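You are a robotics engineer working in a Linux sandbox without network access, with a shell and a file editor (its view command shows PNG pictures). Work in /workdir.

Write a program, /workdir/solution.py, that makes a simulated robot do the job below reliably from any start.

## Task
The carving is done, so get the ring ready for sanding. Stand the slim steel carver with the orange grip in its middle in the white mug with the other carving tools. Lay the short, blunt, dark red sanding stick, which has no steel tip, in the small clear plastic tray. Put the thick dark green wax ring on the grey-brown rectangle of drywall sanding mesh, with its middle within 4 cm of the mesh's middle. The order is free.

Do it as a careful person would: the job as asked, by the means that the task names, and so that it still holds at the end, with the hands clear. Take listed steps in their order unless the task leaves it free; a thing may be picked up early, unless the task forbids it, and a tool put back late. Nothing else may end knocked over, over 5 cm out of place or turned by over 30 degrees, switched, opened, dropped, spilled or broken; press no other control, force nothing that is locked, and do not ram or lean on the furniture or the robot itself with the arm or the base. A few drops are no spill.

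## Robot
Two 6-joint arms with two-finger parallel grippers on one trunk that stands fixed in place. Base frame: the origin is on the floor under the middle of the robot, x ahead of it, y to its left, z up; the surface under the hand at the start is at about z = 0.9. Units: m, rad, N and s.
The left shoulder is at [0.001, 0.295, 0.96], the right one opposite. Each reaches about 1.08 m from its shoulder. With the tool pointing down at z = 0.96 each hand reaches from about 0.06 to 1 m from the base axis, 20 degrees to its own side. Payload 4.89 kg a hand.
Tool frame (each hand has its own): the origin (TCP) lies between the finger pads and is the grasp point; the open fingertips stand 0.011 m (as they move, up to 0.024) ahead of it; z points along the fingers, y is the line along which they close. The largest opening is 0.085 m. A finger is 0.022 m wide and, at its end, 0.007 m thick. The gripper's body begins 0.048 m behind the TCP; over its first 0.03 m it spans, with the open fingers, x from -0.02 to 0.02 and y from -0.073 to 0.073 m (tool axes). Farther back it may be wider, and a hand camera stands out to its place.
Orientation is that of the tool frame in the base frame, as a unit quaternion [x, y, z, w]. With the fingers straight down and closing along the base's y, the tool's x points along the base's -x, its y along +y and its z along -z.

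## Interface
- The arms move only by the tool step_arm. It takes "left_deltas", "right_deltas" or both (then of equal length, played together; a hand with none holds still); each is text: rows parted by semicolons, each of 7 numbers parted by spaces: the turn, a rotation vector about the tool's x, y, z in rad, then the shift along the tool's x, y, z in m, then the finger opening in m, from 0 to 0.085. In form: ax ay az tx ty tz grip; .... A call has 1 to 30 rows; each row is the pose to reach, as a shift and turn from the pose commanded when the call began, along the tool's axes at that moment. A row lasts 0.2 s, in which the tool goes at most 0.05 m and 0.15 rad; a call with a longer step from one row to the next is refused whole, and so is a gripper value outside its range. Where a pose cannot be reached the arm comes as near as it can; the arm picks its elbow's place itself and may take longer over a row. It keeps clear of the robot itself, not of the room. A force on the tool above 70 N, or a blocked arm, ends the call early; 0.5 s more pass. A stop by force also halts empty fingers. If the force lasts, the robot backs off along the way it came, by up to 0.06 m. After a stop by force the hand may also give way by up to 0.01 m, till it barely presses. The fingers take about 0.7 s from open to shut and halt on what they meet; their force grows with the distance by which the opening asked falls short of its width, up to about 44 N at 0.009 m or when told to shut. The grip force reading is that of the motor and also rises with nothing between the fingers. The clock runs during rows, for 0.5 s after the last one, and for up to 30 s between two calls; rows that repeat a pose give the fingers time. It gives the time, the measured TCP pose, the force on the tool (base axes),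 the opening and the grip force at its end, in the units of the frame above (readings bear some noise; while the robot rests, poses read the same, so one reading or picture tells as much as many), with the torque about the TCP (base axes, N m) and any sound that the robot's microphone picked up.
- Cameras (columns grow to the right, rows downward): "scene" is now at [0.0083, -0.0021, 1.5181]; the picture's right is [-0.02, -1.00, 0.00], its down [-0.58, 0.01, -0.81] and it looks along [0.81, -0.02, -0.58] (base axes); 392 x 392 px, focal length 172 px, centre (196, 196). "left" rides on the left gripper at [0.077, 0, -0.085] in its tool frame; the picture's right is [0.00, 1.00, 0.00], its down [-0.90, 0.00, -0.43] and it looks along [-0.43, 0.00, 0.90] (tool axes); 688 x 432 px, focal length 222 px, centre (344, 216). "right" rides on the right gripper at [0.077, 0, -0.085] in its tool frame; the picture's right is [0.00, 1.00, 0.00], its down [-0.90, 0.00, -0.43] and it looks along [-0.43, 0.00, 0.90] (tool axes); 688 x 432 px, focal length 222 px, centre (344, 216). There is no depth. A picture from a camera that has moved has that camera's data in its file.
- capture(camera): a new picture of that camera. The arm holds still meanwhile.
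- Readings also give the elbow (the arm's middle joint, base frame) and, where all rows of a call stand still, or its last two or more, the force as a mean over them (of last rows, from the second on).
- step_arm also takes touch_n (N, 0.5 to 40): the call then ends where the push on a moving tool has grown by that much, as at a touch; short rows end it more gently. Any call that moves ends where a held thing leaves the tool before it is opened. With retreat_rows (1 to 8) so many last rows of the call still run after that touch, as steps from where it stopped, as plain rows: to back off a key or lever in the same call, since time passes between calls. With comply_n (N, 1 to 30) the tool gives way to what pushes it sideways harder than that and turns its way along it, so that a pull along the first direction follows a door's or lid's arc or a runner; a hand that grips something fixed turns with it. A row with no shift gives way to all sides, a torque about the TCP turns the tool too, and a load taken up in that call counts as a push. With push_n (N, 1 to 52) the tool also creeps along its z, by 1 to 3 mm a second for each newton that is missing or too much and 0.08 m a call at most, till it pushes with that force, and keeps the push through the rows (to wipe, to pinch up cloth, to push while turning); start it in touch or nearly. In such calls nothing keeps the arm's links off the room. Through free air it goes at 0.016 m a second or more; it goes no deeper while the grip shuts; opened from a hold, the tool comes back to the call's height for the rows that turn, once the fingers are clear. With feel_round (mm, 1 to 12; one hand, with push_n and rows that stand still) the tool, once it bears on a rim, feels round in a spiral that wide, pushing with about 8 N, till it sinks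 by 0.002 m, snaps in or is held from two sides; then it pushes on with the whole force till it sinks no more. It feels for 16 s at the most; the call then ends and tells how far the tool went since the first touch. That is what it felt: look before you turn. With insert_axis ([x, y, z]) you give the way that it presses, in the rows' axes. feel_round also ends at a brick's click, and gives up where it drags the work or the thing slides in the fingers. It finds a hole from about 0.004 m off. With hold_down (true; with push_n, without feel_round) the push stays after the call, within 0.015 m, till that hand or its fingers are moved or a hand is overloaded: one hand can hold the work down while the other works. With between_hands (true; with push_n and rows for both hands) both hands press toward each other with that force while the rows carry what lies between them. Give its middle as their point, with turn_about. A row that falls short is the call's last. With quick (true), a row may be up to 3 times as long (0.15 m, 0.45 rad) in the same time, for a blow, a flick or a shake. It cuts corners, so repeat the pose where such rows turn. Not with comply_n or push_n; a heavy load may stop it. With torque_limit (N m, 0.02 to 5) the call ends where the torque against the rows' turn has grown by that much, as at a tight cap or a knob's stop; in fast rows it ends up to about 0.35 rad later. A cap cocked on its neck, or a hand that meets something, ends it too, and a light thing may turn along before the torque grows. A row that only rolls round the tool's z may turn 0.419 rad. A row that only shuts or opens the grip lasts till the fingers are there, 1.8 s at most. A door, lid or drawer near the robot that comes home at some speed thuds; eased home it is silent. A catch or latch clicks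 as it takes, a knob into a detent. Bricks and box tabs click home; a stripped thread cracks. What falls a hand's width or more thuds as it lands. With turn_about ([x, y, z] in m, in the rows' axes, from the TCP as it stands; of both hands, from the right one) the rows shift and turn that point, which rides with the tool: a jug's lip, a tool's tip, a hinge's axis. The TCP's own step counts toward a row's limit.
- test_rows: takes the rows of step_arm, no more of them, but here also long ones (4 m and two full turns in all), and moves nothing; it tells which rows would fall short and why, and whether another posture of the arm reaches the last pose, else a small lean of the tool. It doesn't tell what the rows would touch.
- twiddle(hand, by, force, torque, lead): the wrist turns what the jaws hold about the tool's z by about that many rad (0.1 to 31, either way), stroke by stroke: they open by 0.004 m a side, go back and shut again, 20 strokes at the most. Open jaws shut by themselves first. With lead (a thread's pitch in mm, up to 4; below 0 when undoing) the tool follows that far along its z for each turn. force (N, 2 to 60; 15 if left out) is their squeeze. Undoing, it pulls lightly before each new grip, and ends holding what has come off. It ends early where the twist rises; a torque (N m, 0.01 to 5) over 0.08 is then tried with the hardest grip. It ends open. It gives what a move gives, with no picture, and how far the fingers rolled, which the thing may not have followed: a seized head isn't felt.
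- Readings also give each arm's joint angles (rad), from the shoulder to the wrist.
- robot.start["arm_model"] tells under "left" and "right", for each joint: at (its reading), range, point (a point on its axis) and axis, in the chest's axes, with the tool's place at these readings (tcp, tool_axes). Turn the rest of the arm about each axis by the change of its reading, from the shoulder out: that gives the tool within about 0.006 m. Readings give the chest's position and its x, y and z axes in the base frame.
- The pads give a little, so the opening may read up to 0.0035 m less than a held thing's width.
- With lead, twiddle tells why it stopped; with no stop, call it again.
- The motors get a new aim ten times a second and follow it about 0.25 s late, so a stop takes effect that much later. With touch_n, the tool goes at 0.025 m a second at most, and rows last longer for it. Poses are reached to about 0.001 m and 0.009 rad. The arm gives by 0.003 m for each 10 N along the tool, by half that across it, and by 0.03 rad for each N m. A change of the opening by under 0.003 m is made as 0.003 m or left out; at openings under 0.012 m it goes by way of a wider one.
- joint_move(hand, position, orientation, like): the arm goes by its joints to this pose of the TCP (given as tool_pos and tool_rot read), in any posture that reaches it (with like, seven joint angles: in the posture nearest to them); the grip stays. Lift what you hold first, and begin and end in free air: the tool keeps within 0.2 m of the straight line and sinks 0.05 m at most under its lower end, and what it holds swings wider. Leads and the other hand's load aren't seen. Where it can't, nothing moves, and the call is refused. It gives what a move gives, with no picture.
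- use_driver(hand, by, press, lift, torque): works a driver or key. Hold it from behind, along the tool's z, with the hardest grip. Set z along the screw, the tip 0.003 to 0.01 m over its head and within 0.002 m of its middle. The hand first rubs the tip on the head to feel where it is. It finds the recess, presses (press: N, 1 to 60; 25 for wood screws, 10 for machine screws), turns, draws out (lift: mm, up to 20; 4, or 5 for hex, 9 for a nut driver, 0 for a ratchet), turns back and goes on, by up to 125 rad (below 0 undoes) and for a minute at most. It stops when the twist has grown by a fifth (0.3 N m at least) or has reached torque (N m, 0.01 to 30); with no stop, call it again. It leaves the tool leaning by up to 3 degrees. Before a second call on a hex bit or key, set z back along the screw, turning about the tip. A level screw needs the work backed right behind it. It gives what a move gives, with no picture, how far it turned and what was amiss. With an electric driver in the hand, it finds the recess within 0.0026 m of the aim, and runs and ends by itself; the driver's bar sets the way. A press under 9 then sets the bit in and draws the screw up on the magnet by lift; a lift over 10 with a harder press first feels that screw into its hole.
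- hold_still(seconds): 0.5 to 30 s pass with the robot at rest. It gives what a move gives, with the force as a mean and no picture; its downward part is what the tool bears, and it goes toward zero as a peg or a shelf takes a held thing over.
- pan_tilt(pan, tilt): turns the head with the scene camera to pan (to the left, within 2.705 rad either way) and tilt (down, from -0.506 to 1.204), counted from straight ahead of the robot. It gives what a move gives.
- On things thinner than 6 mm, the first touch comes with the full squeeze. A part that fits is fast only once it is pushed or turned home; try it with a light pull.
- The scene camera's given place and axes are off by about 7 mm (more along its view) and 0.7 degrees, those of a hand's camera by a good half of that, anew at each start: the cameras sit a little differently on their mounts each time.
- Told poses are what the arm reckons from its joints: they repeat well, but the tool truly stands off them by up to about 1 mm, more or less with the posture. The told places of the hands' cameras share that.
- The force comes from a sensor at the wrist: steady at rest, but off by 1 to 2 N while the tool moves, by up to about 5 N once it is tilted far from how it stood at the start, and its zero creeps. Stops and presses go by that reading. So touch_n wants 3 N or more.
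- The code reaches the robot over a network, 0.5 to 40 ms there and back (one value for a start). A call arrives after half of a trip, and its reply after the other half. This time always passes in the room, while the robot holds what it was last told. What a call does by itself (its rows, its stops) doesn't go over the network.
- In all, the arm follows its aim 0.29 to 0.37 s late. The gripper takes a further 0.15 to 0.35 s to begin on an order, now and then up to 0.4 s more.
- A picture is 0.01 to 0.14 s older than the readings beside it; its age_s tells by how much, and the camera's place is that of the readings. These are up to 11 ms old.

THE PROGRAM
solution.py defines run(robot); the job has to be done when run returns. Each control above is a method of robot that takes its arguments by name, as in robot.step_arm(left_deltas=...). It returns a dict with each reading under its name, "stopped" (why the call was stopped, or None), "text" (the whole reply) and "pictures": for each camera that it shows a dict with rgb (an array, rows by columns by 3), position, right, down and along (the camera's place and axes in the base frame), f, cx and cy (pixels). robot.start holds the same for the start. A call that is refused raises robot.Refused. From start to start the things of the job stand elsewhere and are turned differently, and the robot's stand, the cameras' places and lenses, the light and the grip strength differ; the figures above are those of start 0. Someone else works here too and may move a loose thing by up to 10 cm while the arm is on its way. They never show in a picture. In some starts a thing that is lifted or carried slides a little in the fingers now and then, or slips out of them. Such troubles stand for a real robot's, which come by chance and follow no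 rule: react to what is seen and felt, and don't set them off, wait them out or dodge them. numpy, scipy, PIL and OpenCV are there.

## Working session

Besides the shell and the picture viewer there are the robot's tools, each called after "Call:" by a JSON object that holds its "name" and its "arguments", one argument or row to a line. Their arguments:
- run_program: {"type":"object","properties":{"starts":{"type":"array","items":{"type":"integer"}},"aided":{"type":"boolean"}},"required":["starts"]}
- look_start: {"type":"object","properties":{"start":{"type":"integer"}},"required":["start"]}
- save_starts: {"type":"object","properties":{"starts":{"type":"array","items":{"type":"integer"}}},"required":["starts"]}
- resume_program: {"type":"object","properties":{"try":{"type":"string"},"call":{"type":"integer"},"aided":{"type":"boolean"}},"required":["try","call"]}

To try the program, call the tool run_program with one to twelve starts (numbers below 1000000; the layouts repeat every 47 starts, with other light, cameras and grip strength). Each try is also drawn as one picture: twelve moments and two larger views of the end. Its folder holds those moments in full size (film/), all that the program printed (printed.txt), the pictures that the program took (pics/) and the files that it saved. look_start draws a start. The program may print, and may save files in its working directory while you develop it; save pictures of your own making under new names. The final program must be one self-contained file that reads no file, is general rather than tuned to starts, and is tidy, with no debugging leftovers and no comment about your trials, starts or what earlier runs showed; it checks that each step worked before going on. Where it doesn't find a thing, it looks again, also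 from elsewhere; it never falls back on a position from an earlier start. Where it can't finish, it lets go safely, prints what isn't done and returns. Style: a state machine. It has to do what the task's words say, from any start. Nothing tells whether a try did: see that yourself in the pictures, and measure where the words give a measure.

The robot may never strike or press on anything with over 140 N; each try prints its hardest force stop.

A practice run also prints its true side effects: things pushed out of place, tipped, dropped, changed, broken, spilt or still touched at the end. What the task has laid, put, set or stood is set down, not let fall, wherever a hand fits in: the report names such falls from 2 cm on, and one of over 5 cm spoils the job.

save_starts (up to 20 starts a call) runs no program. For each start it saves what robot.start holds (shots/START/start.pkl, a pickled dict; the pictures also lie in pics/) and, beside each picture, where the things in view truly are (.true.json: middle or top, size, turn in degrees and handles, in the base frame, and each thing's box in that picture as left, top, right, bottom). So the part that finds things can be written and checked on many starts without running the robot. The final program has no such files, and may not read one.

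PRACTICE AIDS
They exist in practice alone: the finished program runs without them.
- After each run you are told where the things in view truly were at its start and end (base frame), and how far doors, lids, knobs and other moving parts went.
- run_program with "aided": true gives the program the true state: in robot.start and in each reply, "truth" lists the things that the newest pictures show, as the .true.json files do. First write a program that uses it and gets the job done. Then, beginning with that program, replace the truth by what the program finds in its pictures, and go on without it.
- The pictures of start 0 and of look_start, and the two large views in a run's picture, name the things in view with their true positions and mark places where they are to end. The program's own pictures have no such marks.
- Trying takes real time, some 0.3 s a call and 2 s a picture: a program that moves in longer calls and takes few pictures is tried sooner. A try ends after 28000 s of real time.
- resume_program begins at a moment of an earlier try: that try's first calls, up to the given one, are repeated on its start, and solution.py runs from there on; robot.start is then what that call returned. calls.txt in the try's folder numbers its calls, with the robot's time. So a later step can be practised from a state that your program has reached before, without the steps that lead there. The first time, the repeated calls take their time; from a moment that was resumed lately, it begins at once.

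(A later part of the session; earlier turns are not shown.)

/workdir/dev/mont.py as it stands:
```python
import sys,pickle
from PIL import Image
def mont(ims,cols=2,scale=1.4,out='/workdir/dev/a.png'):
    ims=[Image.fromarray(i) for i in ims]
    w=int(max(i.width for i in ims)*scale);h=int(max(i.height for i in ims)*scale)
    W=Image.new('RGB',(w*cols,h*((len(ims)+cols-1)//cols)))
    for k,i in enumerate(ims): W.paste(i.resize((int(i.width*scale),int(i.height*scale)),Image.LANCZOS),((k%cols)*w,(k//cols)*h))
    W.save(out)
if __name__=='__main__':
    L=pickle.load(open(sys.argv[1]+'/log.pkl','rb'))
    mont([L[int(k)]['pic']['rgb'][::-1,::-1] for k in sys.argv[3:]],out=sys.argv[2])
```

View /workdir/dev/a.png

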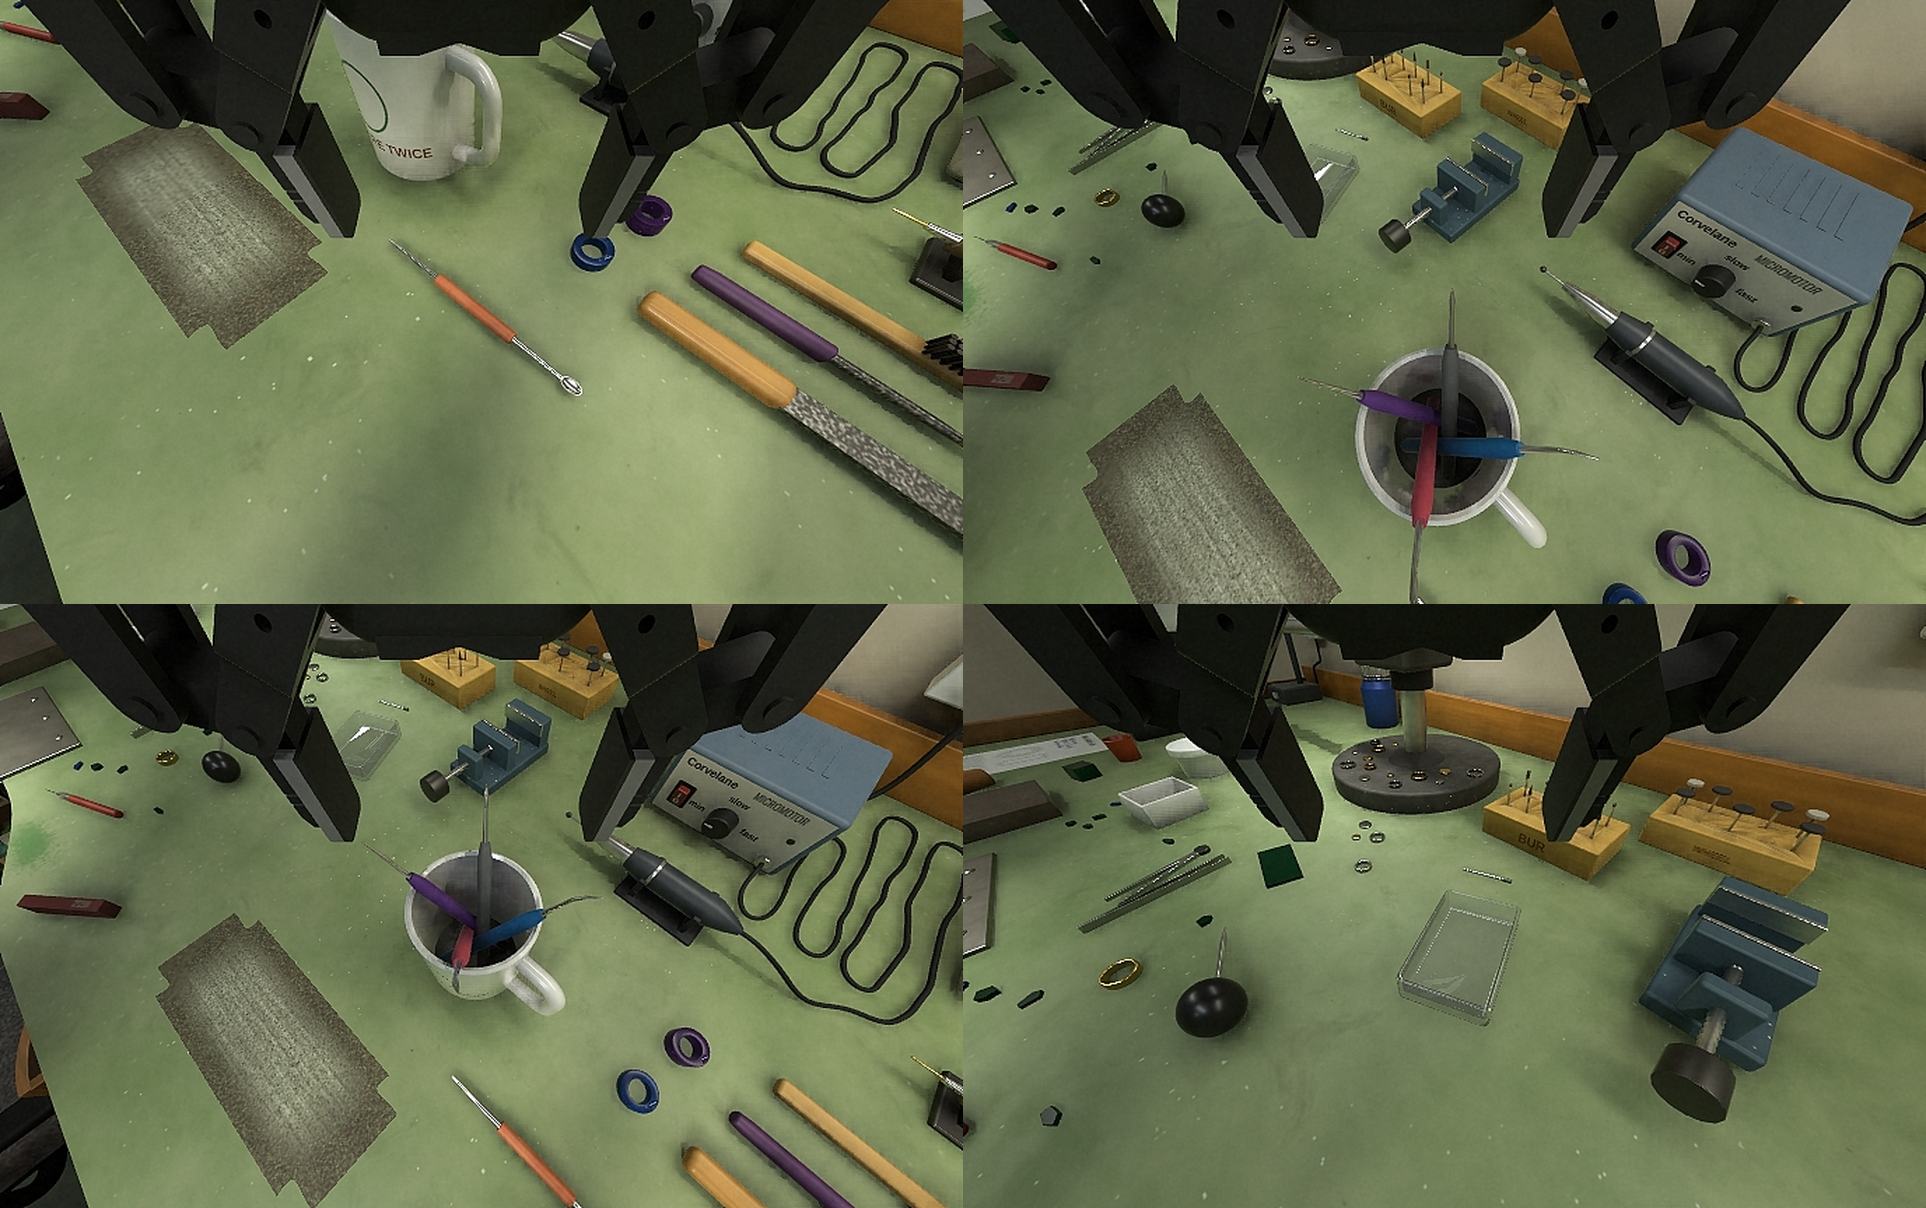

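View /workdir/dev/b.png

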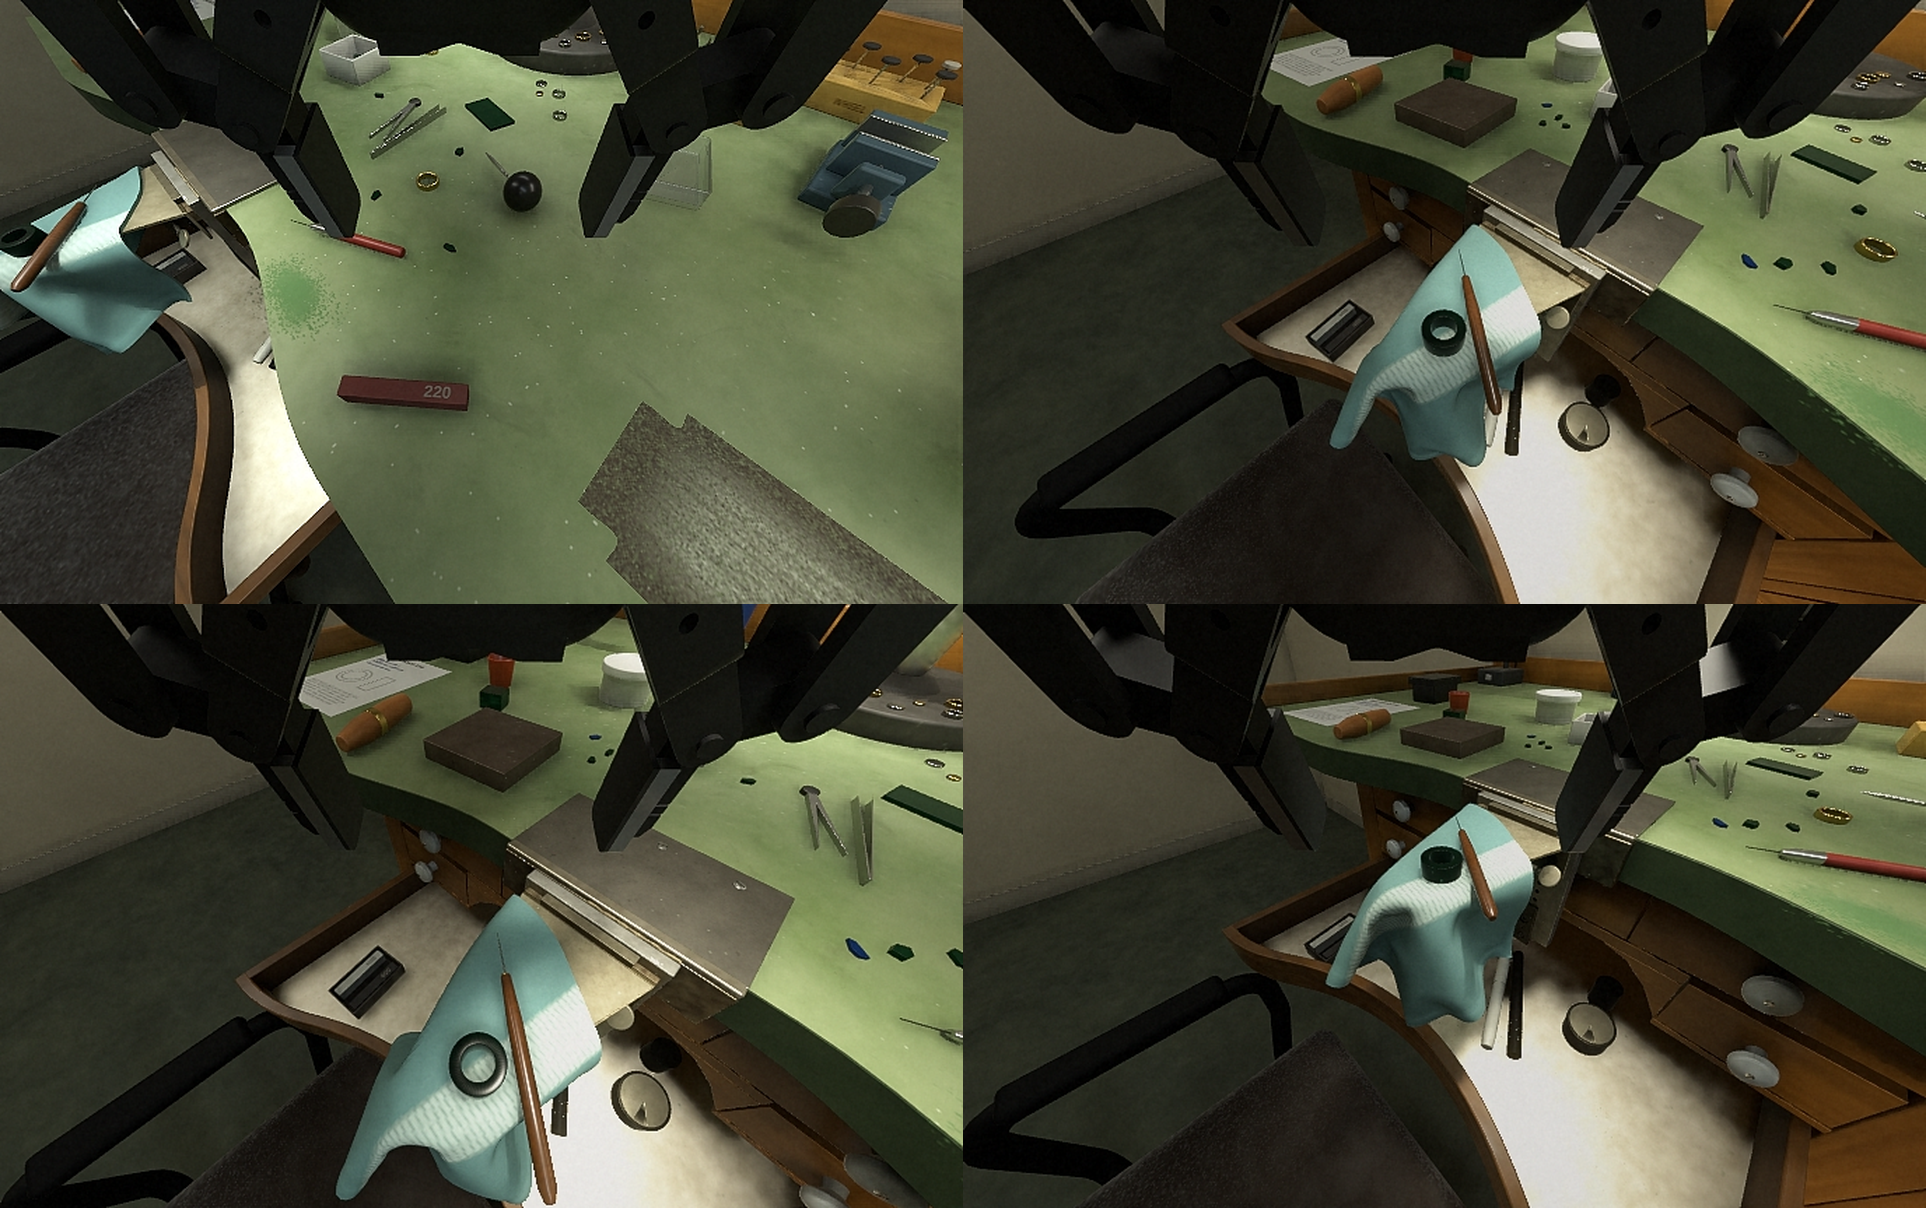

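```bash
cd /workdir; cat > dev/v1.py <<'E'
import pickle,numpy as np,cv2,sys
sys.path.insert(0,'dev')
from mont import mont
L=pickle.load(open('runs/004_start0/log.pkl','rb'))
def crop(k,u,v,w=86,h=54):
    im=L[k]['pic']['rgb'][::-1,::-1]
    return cv2.resize(np.ascontiguousarray(im[v-h:v+h,u-w:u+w]),(688,432),interpolation=cv2.INTER_CUBIC)
mont([L[7]['pic']['rgb'][::-1,::-1],L[8]['pic']['rgb'][::-1,::-1],crop(5,355,252),crop(11,342,328),crop(0,240,140),crop(12,342,190)],cols=3,scale=1)
seen=[]
for l in L:
    for t in l['truth']:
        t={k:v for k,v in t.items() if k!='box'}
        if t['name'] not in seen and 'centre' in t and 'size' in t:
            seen.append(t['name']); print(t['name'],t['centre'],t['size'],t.get('yaw'),t.get('tilt'),t.get('foot_top_z'))
E
python3 dev/v1.py
```

```text
spoon carver [0.578, -0.365, 0.904] [0.151, 0.007, 0.007] -131.0 0 [0.9, 0.907]
sanding stick [0.764, 0.04, 0.908] [0.012, 0.074, 0.016] 176.0 0 [0.9, 0.916]
wax ring blank [0.619, -0.442, 0.904] [0.027, 0.026, 0.008] -135.0 0 [0.9, 0.908]
wax carver [0.712, -0.341, 0.972] [0.013, 0.01, 0.155] -121.0 33 [0.903, 1.041]
tool mug [0.708, -0.338, 0.948] [0.119, 0.08, 0.096] -135.0 0 [0.9, 0.996]
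flat wax file [0.514, -0.54, 0.906] [0.202, 0.017, 0.013] -133.0 0 [0.9, 0.913]
round file [0.546, -0.564, 0.906] [0.165, 0.011, 0.011] -134.0 0 [0.9, 0.911]
micromotor handpiece [0.786, -0.487, 0.926] [0.153, 0.025, 0.025] -135.0 0 [0.914, 0.939]
handpiece rest [0.772, -0.501, 0.915] [0.079, 0.048, 0.03] -135.0 0 [0.9, 0.929]
vice [0.962, -0.353, 0.922] [0.06, 0.11, 0.044] -135.0 0 [0.9, 0.944]
ball handled burnisher [0.961, -0.027, 0.913] [0.034, 0.032, 0.09] -50.0 95 [0.888, 0.938]
parts tray [0.98, -0.186, 0.91] [0.09, 0.06, 0.02] 159.0 0 [0.9, 0.92]
brass ring [0.965, 0.046, 0.903] [0.022, 0.021, 0.006] -135.0 0 [0.9, 0.906]
cylinder bur [1.072, -0.212, 0.901] [0.047, 0.004, 0.004] -115.0 8 [0.899, 0.904]
ring casting [1.085, -0.095, 0.902] [0.016, 0.016, 0.004] -135.0 0 [0.9, 0.904]
cone bur [1.088, -0.305, 0.934] [0.004, 0.003, 0.048] -135.0 0 [0.91, 0.958]
wax chip [1.015, 0.017, 0.902] [0.011, 0.008, 0.004] -29.0 0 [0.9, 0.904]
pin drill [0.894, 0.107, 0.904] [0.107, 0.008, 0.008] 70.0 0 [0.9, 0.908]
tweezers [1.05, 0.071, 0.903] [0.016, 0.114, 0.007] -135.0 0 [0.9, 0.907]
needle tool [0.905, 0.351, 0.9] [0.125, 0.008, 0.008] 8.0 1 [0.895, 0.904]
steel bench block [1.184, 0.357, 0.909] [0.1, 0.1, 0.019] -129.0 0 [0.9, 0.919]
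nylon burnishing stick [0.94, 0.299, 0.665] [0.132, 0.015, 0.015] 163.0 0 [0.657, 0.672]
wooden file handle [1.232, 0.486, 0.912] [0.115, 0.025, 0.025] -25.0 0 [0.9, 0.925]
ring size stick [0.94, 0.274, 0.665] [0.15, 0.016, 0.016] 168.0 0 [0.656, 0.673]
round bench block [0.897, 0.199, 0.67] [0.054, 0.054, 0.026] -135.0 0 [0.657, 0.683]
```

View /workdir/dev/a.png

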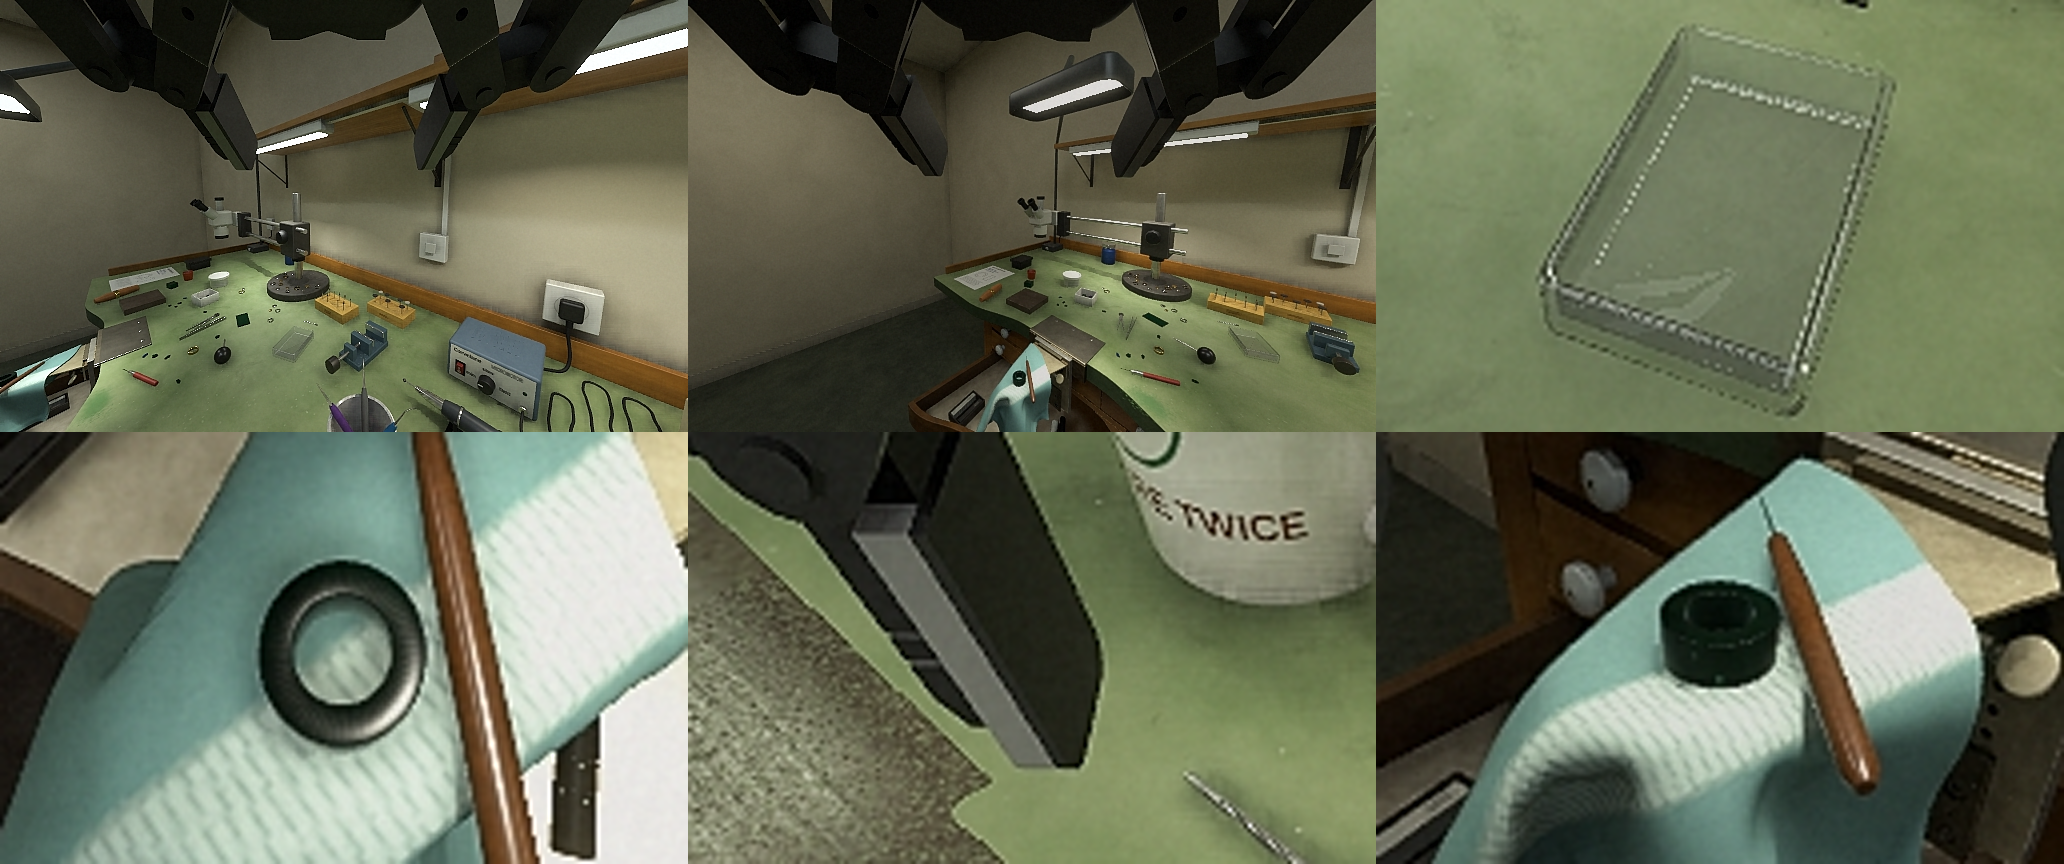

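```bash
cd /workdir; cat > dev/v2.py <<'E'
import pickle,numpy as np,cv2,sys
L=pickle.load(open('runs/004_start0/log.pkl','rb'))
S=pickle.load(open('shots/0/start.pkl','rb'))['pictures']['scene']
def ray(p,u,v,rot=True):
    if rot: u,v=688-u,432-v
    return p['along']+p['right']*(u-p['cx'])/p['f']+p['down']*(v-p['cy'])/p['f']
V=np.array([.7071,-.7071,0])
def tri(obs):
    A=[];b=[]
    for p,d in obs:
        s=d[2]/(d@V); A.append([-s,1]); b.append(p['position'][2]-s*(p['position']@V))
    return np.linalg.lstsq(np.array(A),np.array(b),rcond=None)[0]
R,Lf=L[7]['pic'],L[8]['pic']
print('shelf',tri([(R,ray(R,600,0)),(R,ray(R,330,103)),(Lf,ray(Lf,688,95)),(S,ray(S,300,86,False))]))
print('tube',tri([(R,ray(R,325,137)),(R,ray(R,688,52)),(Lf,ray(Lf,565,137)),(S,ray(S,235,95,False))]))
def tri3(obs):
    A=0;b=0
    for p,d in obs:
        d=d/np.linalg.norm(d);M=np.eye(3)-np.outer(d,d);A=A+M;b=b+M@p['position']
    return np.linalg.solve(A,b)
print('lamp',tri3([(Lf,ray(Lf,322,115)),(S,ray(S,108,101,False))]),tri3([(Lf,ray(Lf,440,97)),(R,ray(R,38,120))]))
E
python3 dev/v2.py; python3 -c "
from PIL import Image
im=Image.open('runs/004_start0/film.png');print(im.size);im.thumbnail((1500,1500));im.save('dev/a.png');print(Image.open('runs/004_start0/film/03_12s.png').size)"
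```

```text
shelf [0.91695857 1.47048209]
tube [0.96639161 1.41667059]
lamp [0.9193372  0.38768441 1.41348581] [0.86152705 0.19780137 1.40749983]
(1280, 1000)
(640, 400)
```

View /workdir/dev/a.png

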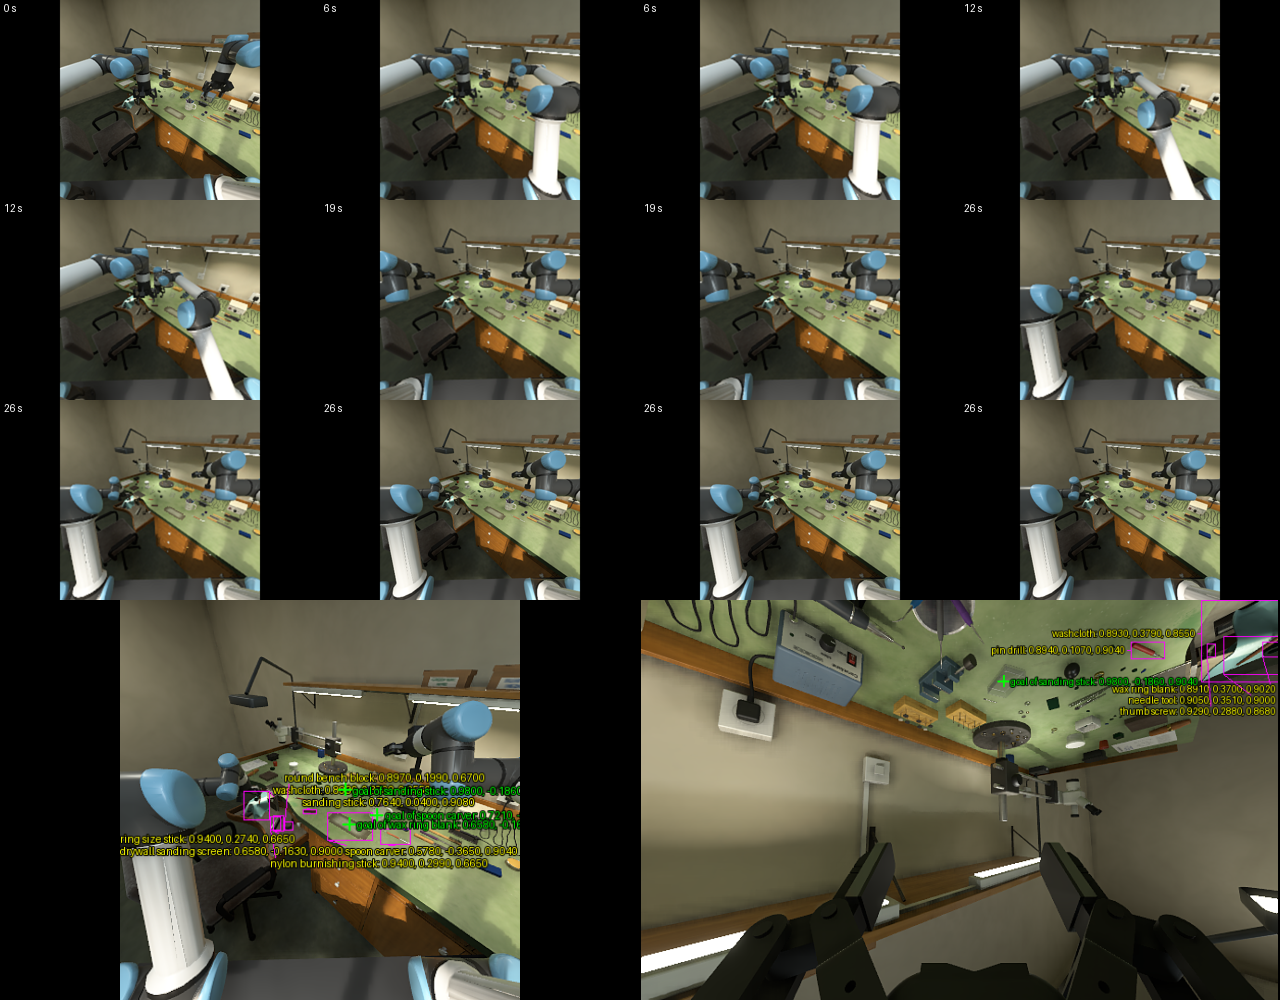

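```bash
cd /workdir; cat > dev/p1_geom.py <<'E'
"""Get a wax ring ready for sanding.

The sanding stick is laid in the clear tray, the orange carver is stood in the mug and the green
ring is put on the sanding mesh. Things are found by fitting their outlines to the hand cameras'
pictures. Grasps, views and routes are chosen with a model of the arms, clear of what was seen.
A state machine (class Job) runs the steps and checks each of them.

Poses are 4x4 matrices in the base frame; most functions also take stacks of them.
"""
from dataclasses import dataclass

import cv2
import numpy as np
from scipy import ndimage
from scipy.spatial import cKDTree
from scipy.spatial.transform import Rotation

BENCH_Z = 0.9
CEILING_Z, CEILING_FROM = 1.40, 0.78    # headroom kept for lamps and shelves, from this radius on
WIDE_OPEN = 0.085


# ------------------------------------------------------------------------------------ geometry

def shift(x=0.0, y=0.0, z=0.0):
    x, y, z = np.broadcast_arrays(x, y, z)
    pose = np.tile(np.eye(4), x.shape + (1, 1))
    pose[..., :3, 3] = np.stack([x, y, z], -1)
    return pose


def turn(axis, angle):
    angle = np.asarray(angle, float)
    i, j = {"x": (1, 2), "y": (2, 0), "z": (0, 1)}[axis]
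    pose = np.tile(np.eye(4), angle.shape + (1, 1))
    pose[..., i, i] = pose[..., j, j] = np.cos(angle)
    pose[..., j, i] = np.sin(angle)
    pose[..., i, j] = -np.sin(angle)
    return pose


def apply(pose, points):
    return points @ np.swapaxes(pose[..., :3, :3], -1, -2) + pose[..., None, :3, 3]


def place_of(pose):
    return pose[..., :3, 3]


def yaw_of(pose):
    return np.arctan2(pose[..., 1, 0], pose[..., 0, 0])


def apart(pose, other):
    """Level distance between two poses."""
    return np.linalg.norm(pose[..., :2, 3] - other[..., :2, 3], axis=-1)


def unit(vector):
    return vector / np.linalg.norm(vector, axis=-1, keepdims=True)


def grid(*axes):
    return [a.ravel() for a in np.meshgrid(*axes, indexing="ij")]


def box(length, width, bottom, top):
    return np.stack(grid([-length / 2, length / 2], [-width / 2, width / 2], [bottom, top]), -1)


def circle(radius, z, count=24):
    angle = np.linspace(0, 2 * np.pi, count, endpoint=False)
    return np.stack([radius * np.cos(angle), radius * np.sin(angle), np.full(count, z)], -1)


FINGERS_DOWN = turn("y", np.pi)


# ----------------------------------------------------------------------------------- arm model
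# Written for the right arm; the left one is its mirror image.

ARM_BASE = np.array([0.06, -0.42, 0.96])
UPPER_ARM, FOREARM, WRIST_SIDE, WRIST_LINK, HAND = 0.425, 0.392, 0.134, 0.1, 0.242
TOOL_MOUNT = turn("x", -np.pi / 2) @ turn("z", np.pi)
MIRROR = {"right": np.eye(4), "left": np.diag([1.0, -1.0, 1.0, 1.0])}
JOINT_MIN = np.array([-1.3, -1.2, 0.14, -0.6, 0.4, -3.02])
JOINT_MAX = np.array([1.0, 1.9, 2.75, 3.6, 2.7, 3.02])


def joints_for(hand, pose):
    """The six joint angles that give a tool pose; NaN where it is out of reach."""
    pose = MIRROR[hand] @ pose @ MIRROR[hand]
    wrist = place_of(pose) - HAND * pose[..., :3, 2] - ARM_BASE
    with np.errstate(invalid="ignore"):
        out = np.sqrt(wrist[..., 0] ** 2 + wrist[..., 1] ** 2 - WRIST_SIDE ** 2)
        pan = np.arctan2(wrist[..., 1], wrist[..., 0]) - np.arctan2(WRIST_SIDE, out)
        local = turn("z", -pan) @ pose
        swing = np.arccos(local[..., 1, 2])
        pitch = np.arctan2(-local[..., 0, 2], -local[..., 2, 2])
        x, z = out - WRIST_LINK * np.cos(pitch), wrist[..., 2] + WRIST_LINK * np.sin(pitch)
        elbow = np.arccos((x * x + z * z - UPPER_ARM ** 2 - FOREARM ** 2)
                          / (2 * UPPER_ARM * FOREARM))
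    lift = np.arctan2(x, z) - np.arctan2(FOREARM * np.sin(elbow),
                                         UPPER_ARM + FOREARM * np.cos(elbow))
    rest = turn("x", swing) @ turn("y", -pitch) @ local @ TOOL_MOUNT.T
    roll = np.arctan2(rest[..., 0, 2], rest[..., 0, 0])
    joints = np.stack([pan, lift, elbow, lift + elbow - pitch, swing, roll], -1)
    allowed = ((joints >= JOINT_MIN) & (joints <= JOINT_MAX)).all(-1, keepdims=True)
    return np.where(allowed, joints, np.nan)


def link_frames(hand, joints):
    """Poses of the forearm, the wrist link and the tool."""
    pan, lift, elbow, bend, swing, roll = np.moveaxis(joints, -1, 0)
    forearm = (shift(*ARM_BASE) @ turn("z", pan) @ turn("y", lift) @ shift(z=UPPER_ARM)
               @ turn("y", elbow))
    link = forearm @ shift(0, WRIST_SIDE, FOREARM) @ turn("y", -bend)
    tool = (link @ shift(WRIST_LINK) @ turn("x", -swing) @ turn("y", roll) @ shift(y=HAND)
            @ TOOL_MOUNT)
    return MIRROR[hand] @ forearm, MIRROR[hand] @ link, MIRROR[hand] @ tool @ MIRROR[hand]


def outward(hand, place):
    """Level direction from an arm's base to a place."""
    return unit((place - MIRROR[hand][:3, :3] @ ARM_BASE) * [1, 1, 0])


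def chain(start, end, radius, count):
    """A row of balls (x, y, z, radius)."""
    return np.linspace([*start, radius], [*end, radius], count)


FOREARM_BALLS = np.vstack([chain((0, 0.007, 0.15), (0, 0.007, FOREARM), 0.043, 9),
                           chain((0, -0.03, FOREARM), (0, 0.11, FOREARM), 0.044, 6)])
LINK_BALLS = chain((-0.035, 0, 0), (WRIST_LINK, 0, 0), 0.044, 6)


def fingertip_z(gap):
    """How far the fingertips stand ahead of the TCP at an opening."""
    return np.sqrt(0.0575 ** 2 - (gap / 2 - 0.0055) ** 2) - 0.033


def fingertips(gap):
    """Outer corners of the two fingertips, in the tool frame."""
    return box(0.022, gap + 0.015, fingertip_z(gap), fingertip_z(gap))[::2]


def finger_balls(gap):
    y, tip = gap / 2, fingertip_z(gap)
    one = [chain((x, y + 0.004, tip - 0.003), (x, y + 0.004, tip - 0.033), 0.004, 6)
           for x in (-0.0075, 0.0075)]
    one.append(chain((0, y + 0.007, tip - 0.012), (0, y + 0.009, tip - 0.036), 0.007, 4))
    one = np.vstack(one)
    return np.vstack([one, one * [1, -1, 1, 1]])


def hand_balls(gap):
    y, tip = gap / 2, fingertip_z(gap)
    knuckle = (0, 0.055 + 0.08 * gap, -0.064 - 0.27 * gap)
    side = np.vstack([chain((0, y + 0.024, tip - 0.051), knuckle, 0.014, 4)]
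                     + [chain((x, y + 0.008, tip - 0.045), (x, 0.013, -0.07), 0.011, 4)
                        for x in (-0.012, 0.012)])
    body = chain((0, 0, -0.1), (0, 0, -HAND - 0.025), 0.046, 7)
    camera = chain((0.045, 0, -0.1), (0.08, 0, -0.095), 0.028, 2)
    return np.vstack([side, side * [1, -1, 1, 1], body, camera])


class Room:
    """What an arm has to keep clear of: the bench top, the headroom and a cloud of points."""

    def __init__(self, *clouds):
        self.tree = cKDTree(np.vstack([np.zeros((1, 3)), *clouds]))

    def _room(self, frame, balls, over_bench):
        centres = apply(frame, balls[..., :3])
        room = self.tree.query(centres, distance_upper_bound=balls[..., 3].max() + 0.04)[0]
        if over_bench:
            room = np.minimum(room, centres[..., 2] - BENCH_Z)
            inside = CEILING_FROM - np.hypot(centres[..., 0], centres[..., 1])
            room = np.minimum(room, np.maximum(CEILING_Z - centres[..., 2], inside) + 0.02)
        return (room - balls[..., 3]).min(-1)

    def clearance(self, hand, joints, gap, load=None, landing=False):
        """Least free distance round the arm and its load (balls in the tool frame).

        When landing, the fingers and the load may come down to the bench top.
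        """
        forearm, link, tool = link_frames(hand, joints)
        rooms = [self._room(forearm, FOREARM_BALLS, True), self._room(link, LINK_BALLS, True),
                 self._room(tool, hand_balls(gap), True),
                 self._room(tool, finger_balls(gap), not landing)]
        if load is not None:
            rooms.append(self._room(tool, load, not landing))
        return np.minimum(np.min(rooms, 0), 0.04)


E
cat > dev/p3_motion.py <<'E'
# -------------------------------------------------------------------------------------- motion

class Trouble(Exception):
    """A step did not work."""


class Arm:
    """One arm with its gripper and camera."""

    ROUTE_ROOM = 0.02

    def __init__(self, robot, hand):
        self.robot, self.hand = robot, hand
        self.reply = robot.start
        self.opening = WIDE_OPEN
        self.load = None
        self.lens_offset = np.zeros(3)

    @property
    def pose(self):
        pose = shift(*self.reply[f"{self.hand}_tool_pos"])
        pose[:3, :3] = Rotation.from_quat(self.reply[f"{self.hand}_tool_rot"]).as_matrix()
        return pose

    @property
    def joints(self):
        return np.delete(self.reply[f"{self.hand}_joint angles"], 2)

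    @property
    def gap(self):
        return float(np.clip(self.reply[f"{self.hand}_finger_gap"], 0, WIDE_OPEN))

    def follow(self, poses, **options):
        """Go through the poses, one a row. Gives the reason if the arm was stopped."""
        for first in range(0, len(poses), 30):
            steps = np.linalg.inv(self.pose) @ poses[first:first + 30]
            rows = np.column_stack([Rotation.from_matrix(steps[:, :3, :3]).as_rotvec(),
                                    place_of(steps), np.full(len(steps), self.opening)])
            text = ";".join(" ".join(f"{value:.5f}" for value in row) for row in rows)
            try:
                self.reply = self.robot.step_arm(**{f"{self.hand}_deltas": text}, **options)
            except self.robot.Refused as refusal:
                raise Trouble(f"a move was refused ({refusal})") from refusal
            if self.reply["stopped"]:
                return self.reply["stopped"]
        return None

    def _line(self, goal, step):
        start = self.pose
        spin = Rotation.from_matrix(start[:3, :3].T @ goal[:3, :3]).as_rotvec()
        way = place_of(goal) - place_of(start)
        count = int(max(np.linalg.norm(way) / step, np.linalg.norm(spin) / 0.08)) + 1
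        share = np.arange(1, count + 1)[:, None] / count
        poses = shift(*(place_of(start) + share * way).T)
        poses[:, :3, :3] = start[:3, :3] @ Rotation.from_rotvec(share * spin).as_matrix()
        return poses

    def _run(self, poses):
        stopped = self.follow(poses)
        if stopped:
            raise Trouble(f"the {self.hand} arm was stopped ({stopped})")
        if np.linalg.norm(place_of(self.pose) - place_of(poses[-1])) > 0.012:
            raise Trouble(f"the {self.hand} arm fell short")

    def glide(self, goal, step=0.015):
        """Go along a straight line."""
        self._run(self._line(goal, step))

    def feel(self, goal, step=0.002, force=3.5):
        """Go slowly along a straight line until something is touched; tells whether it was."""
        return bool(self.follow(self._line(goal, step), touch_n=force))

    def set_opening(self, opening):
        self.opening = float(np.clip(opening, 0, WIDE_OPEN))
        self.follow(np.stack([self.pose] * 3))

    def travel(self, goal, room):
        """Go to a pose by the shortest of several routes that keeps clear of the room."""
        end = joints_for(self.hand, goal)
        if np.isnan(end).any():
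            raise Trouble("a pose is out of reach")
        gap = max(self.gap, self.opening)
        at_ends = room.clearance(self.hand, np.stack([self.joints, end]), gap, self.load)
        best, best_slack = None, -np.inf
        for corners in self._routes(goal, end):
            path = self._sample(corners)
            poses = link_frames(self.hand, path)[2]
            wanted = np.full(len(path), self.ROUTE_ROOM)
            for pose, at_end in zip((self.pose, goal), at_ends):
                away = np.linalg.norm(place_of(poses) - place_of(pose), axis=1)
                wanted = np.minimum(wanted, at_end - 0.003 + 0.15 * away)
            slack = (room.clearance(self.hand, path, gap, self.load) - wanted).min()
            if slack > best_slack:
                best, best_slack = poses, slack
            if slack >= 0:
                break
        if best_slack < -0.008:
            raise Trouble("there is no free route")
        self._run(best[2::3])

    def _routes(self, goal, end):
        """Corners of routes in joint space: the direct one, then over raised and drawn-in poses."""
        yield [self.joints, end]
        anchors = np.stack([self.pose, link_frames(self.hand, (self.joints + end) / 2)[2], goal])
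        away = outward(self.hand, place_of(anchors))
        for up in (0.02, 0.04, 0.07, 0.1, 0.14, 0.18):
            for back, aside in zip(*grid([0, 0.03, 0.08, 0.16], [0, 0.08, -0.08])):
                offset = [0, 0, up] - back * away + aside * np.cross([0, 0, 1], away)
                vias = joints_for(self.hand, shift(*offset.T) @ anchors)
                for chosen in ([1], [0], [2], [0, 2], [0, 1, 2]):
                    if not np.isnan(vias[chosen]).any():
                        yield [self.joints, *vias[chosen], end]

    def _sample(self, corners):
        """Joint angles along a route, three for each row that it takes."""
        fine = np.vstack([np.linspace(a, b, 40) for a, b in zip(corners, corners[1:])])
        poses = link_frames(self.hand, fine)[2]
        steps = np.linalg.inv(poses[:-1]) @ poses[1:]
        rows = np.max([np.linalg.norm(place_of(steps), axis=1) / 0.035,
                       Rotation.from_matrix(steps[:, :3, :3]).magnitude() / 0.125,
                       np.abs(np.diff(fine, axis=0)).max(1) / 0.15], 0)
        rows = np.concatenate([[0], np.cumsum(rows)])
        marks = np.linspace(0, rows[-1], 3 * (int(rows[-1]) + 1) + 1)[1:]
        return np.column_stack([np.interp(marks, rows, column) for column in fine.T])


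E
cat > dev/probe2.py <<'E'
import pickle
def run(robot):
    log=[]
    A={h:Arm(robot,h) for h in ('left','right')}; R,L=A['right'],A['left']; room=Room()
    T={}
    for t in robot.start['truth']: T.setdefault(t['name'],np.array(t.get('centre',t.get('top'))))
    def snap(a,name):
        r=robot.capture(camera=a.hand)
        log.append(dict(name=name,cam=a.hand,pic=r['pictures'][a.hand],truth=r.get('truth'),pose=a.pose,gap=a.gap))
    def P(x,y,z,tilt=0,yaw=0): return shift(x,y,z)@turn('y',-tilt)@turn('z',yaw)@FINGERS_DOWN
    print(np.round(link_frames('left',L.joints)[2]-L.pose,4),joints_for('left',L.pose)-L.joints)
    L.travel(P(0.5,0.3,1.15),room)
    R.travel(P(0.45,-0.33,1.0),room)
    for gap,tilt,yaw in ((0.085,0,0),(0.03,0,0),(0.02,0.785,2.8),(0.02,0.5,1.57)):
        R.set_opening(gap)
        g=P(0.45,-0.33,0.95,tilt,yaw); low=apply(g,fingertips(gap))[:,2].min(); g=shift(z=0.9-low)@g
        R.travel(shift(z=0.04)@g,room); R.glide(shift(z=0.008)@g)
        print(R.feel(shift(z=-0.006)@g),R.reply['stopped'],R.reply['right_wrist_force'],R.gap,apply(R.pose,fingertips(R.gap))[:,2].min())
        for k in range(3):
            R.glide(shift(z=0.0005*(k>0))@R.pose); print('  ',R.reply['right_wrist_force'],apply(R.pose,fingertips(R.gap))[:,2].min().round(4),R.reply['t'])
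        R.glide(shift(z=0.06)@g)
    R.set_opening(0); print('shut',R.reply['right_finger_gap'],R.reply['right_gripper_force']); snap(R,'shut')
    R.travel(P(0.5,-0.15,1.0),room)
    L.travel(shift(0.47,0.0,1.05)@turn('z',-np.pi/2)@turn('y',-1.13)@FINGERS_DOWN,room); snap(L,'side')
    R.travel(P(0.5,-0.15,1.0,0,-np.pi/2),room); snap(L,'front')
    pickle.dump(log,open('log.pkl','wb'))
E
cat dev/p1_geom.py dev/p3_motion.py dev/probe2.py > solution.py
```

```text
(no output)
```

Call:
{"name": "run_program", "arguments": {
  "starts": [0],
  "aided": true
}}

```text
start 0: the program ran to its end; ended at 62 s after 41 calls; force stops 0; side effects: none; picture: runs/005_start0/film.png
truly, at the start (base frame, m): spoon carver middle [0.578, -0.365, 0.904], turned -131.0 degrees; mug top [0.721, -0.325, 0.906], turned -135.0 degrees; sanding stick middle [0.764, 0.04, 0.908], turned 176.0 degrees; clear box top [0.98, -0.186, 0.904], turned 159.0 degrees; wax ring blank middle [0.891, 0.37, 0.902], turned -115.0 degrees; drywall sanding screen middle [0.658, -0.163, 0.9], its own corners [[0.686, -0.063, 0.9], [0.561, -0.198, 0.9], [0.629, -0.262, 0.9], [0.754, -0.127, 0.9]], 100% lying open; wax carver middle [0.712, -0.341, 0.972], turned -121.0 degrees; wax carver middle [0.706, -0.319, 0.972], turned -116.0 degrees; flat wax file middle [0.514, -0.54, 0.906], turned -133.0 degrees; wax ring blank middle [0.619, -0.442, 0.904], turned -135.0 degrees; wax carver middle [0.736, -0.332, 0.972], turned -115.0 degrees; wax carver middle [0.731, -0.311, 0.973], turned -117.0 degrees; tool mug middle [0.708, -0.338, 0.948], turned -135.0 degrees; round file middle [0.546, -0.564, 0.906], turned -134.0 degrees; wax ring blank middle [0.647, -0.484, 0.906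], turned -135.0 degrees; bench brush middle [0.569, -0.597, 0.909], turned -135.0 degrees
truly, at the end (base frame, m): spoon carver middle [0.578, -0.365, 0.904], turned -131.0 degrees; mug top [0.721, -0.325, 0.906], turned -135.0 degrees; sanding stick middle [0.764, 0.04, 0.908], turned 176.0 degrees; clear box top [0.98, -0.186, 0.904], turned 159.0 degrees; drywall sanding screen middle [0.658, -0.163, 0.9], its own corners [[0.686, -0.063, 0.9], [0.561, -0.198, 0.9], [0.629, -0.262, 0.9], [0.754, -0.127, 0.9]], 100% lying open; wax carver middle [0.706, -0.319, 0.972], turned -116.0 degrees; tool mug middle [0.708, -0.338, 0.948], turned -135.0 degrees; wax carver middle [0.731, -0.311, 0.973], turned -117.0 degrees; wax carver middle [0.736, -0.332, 0.972], turned -115.0 degrees; top stack drawer middle [0.716, -0.251, 0.777], slid to 0.0 (shut 0.0, open 0.34); wax ring blank middle [0.619, -0.442, 0.904], turned -135.0 degrees; wax ring blank middle [0.647, -0.484, 0.906], turned -135.0 degrees; flat wax file middle [0.514, -0.54, 0.906], turned -133.0 degrees; round file middle [0.546, -0.564, 0.906], turned -134.0 degrees; vice screw middle [0.899, -0.291, 0.929], turned to 0.0 degrees (shut 0.0, open 3060.0); wax stock drawer middle [0.44, -0.53, 0.777], slid to 0.0 (shut 0.0, open 0.34)
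truly, parts that move: wax stock drawer slides from 0 (shut) to 340 (open) mm: 0 at the start, 0 to 0 on the way, 0 at the end; top stack drawer slides from 0 (shut) to 340 (open) mm: 0 at the start, 0 to 0 on the way, 0 at the end; vice screw turns from 0 (shut) to 3060 (open) degrees: 0 at the start, 0 to 0 on the way, 0 at the end
[[ 0.      0.     -0.0017 -0.0003]
 [-0.     -0.      0.001  -0.0001]
 [ 0.0017  0.001   0.     -0.0003]
 [ 0.      0.      0.      0.    ]] [-0.0005775  -0.00087475  0.00065152  0.00177676 -0.00020367 -0.0005775 ]
True stopped in row 7 (right hand): the force on the tool changed by as much as was asked; the commanded pose now lies on the row's line, as far along as the tool got [0.2, 0.7, 1.0] 0.085 0.8994419086081046
   [0.6, 0.6, 1.0] 0.8994 10.8
   [0.2, 0.4, 0.4] 0.8994 11.6
   [0.5, 0.6, 0.2] 0.9002 12.5
True stopped in row 7 (right hand): the force on the tool changed by as much as was asked; the commanded pose now lies on the row's line, as far along as the tool got [0.3, 0.6, 1.0] 0.03 0.8994015181150101
   [0.2, 0.3, 0.7] 0.8994 21.1
   [0.2, 0.6, 0.6] 0.8994 22.0
   [0.2, 0.0, 0.4] 0.9004 22.9
False None [-2.5, -0.3, 0.5] 0.02 0.9165897042209395
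   [-2.5, -0.4, 0.9] 0.9165 34.9
   [-2.4, -0.6, 0.7] 0.9174 35.8
   [-2.3, -0.5, 0.7] 0.9176 36.7
True stopped in row 8 (right hand): the force on the tool changed by as much as was asked; the commanded pose now lies on the row's line, as far along as the tool got [-1.5, -0.6, 1.3] 0.02 0.8981083737582771
   [-1.6, -0.3, 1.4] 0.8981 46.4
   [-2.1, -0.3, 1.1] 0.8981 47.3
   [-1.9, -0.3, 0.7] 0.8991 48.2
shut 0.0 32.9
```

```bash
cd /workdir; cat > dev/v3.py <<'E'
import pickle,numpy as np,cv2,sys
sys.path.insert(0,'dev')
from p1_geom import *
from mont import mont
L=pickle.load(open('runs/005_start0/log.pkl','rb'))
ims=[]
for l,yaw in ((L[1],0),(L[2],-np.pi/2)):
    p=l['pic']; im=cv2.resize((255*(p['rgb']/255.)**0.6).astype(np.uint8),None,fx=2,fy=2,interpolation=cv2.INTER_CUBIC)
    T=shift(0.5,-0.15,1.0)@turn('z',yaw)@FINGERS_DOWN
    B=np.vstack([hand_balls(0),finger_balls(0)]); X=apply(T,B[:,:3])-p['position']
    for x,r in zip(X,B[:,3]):
        d=x@p['along']; cv2.circle(im,(int(2*(344+222*x@p['right']/d)),int(2*(216+222*x@p['down']/d))),int(2*222*r/d),(255,0,0),1)
    ims.append(im[::-1,::-1][150:850,300:1076])
mont(ims,scale=1)
E
python3 dev/v3.py
```

```text
(no output)
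```

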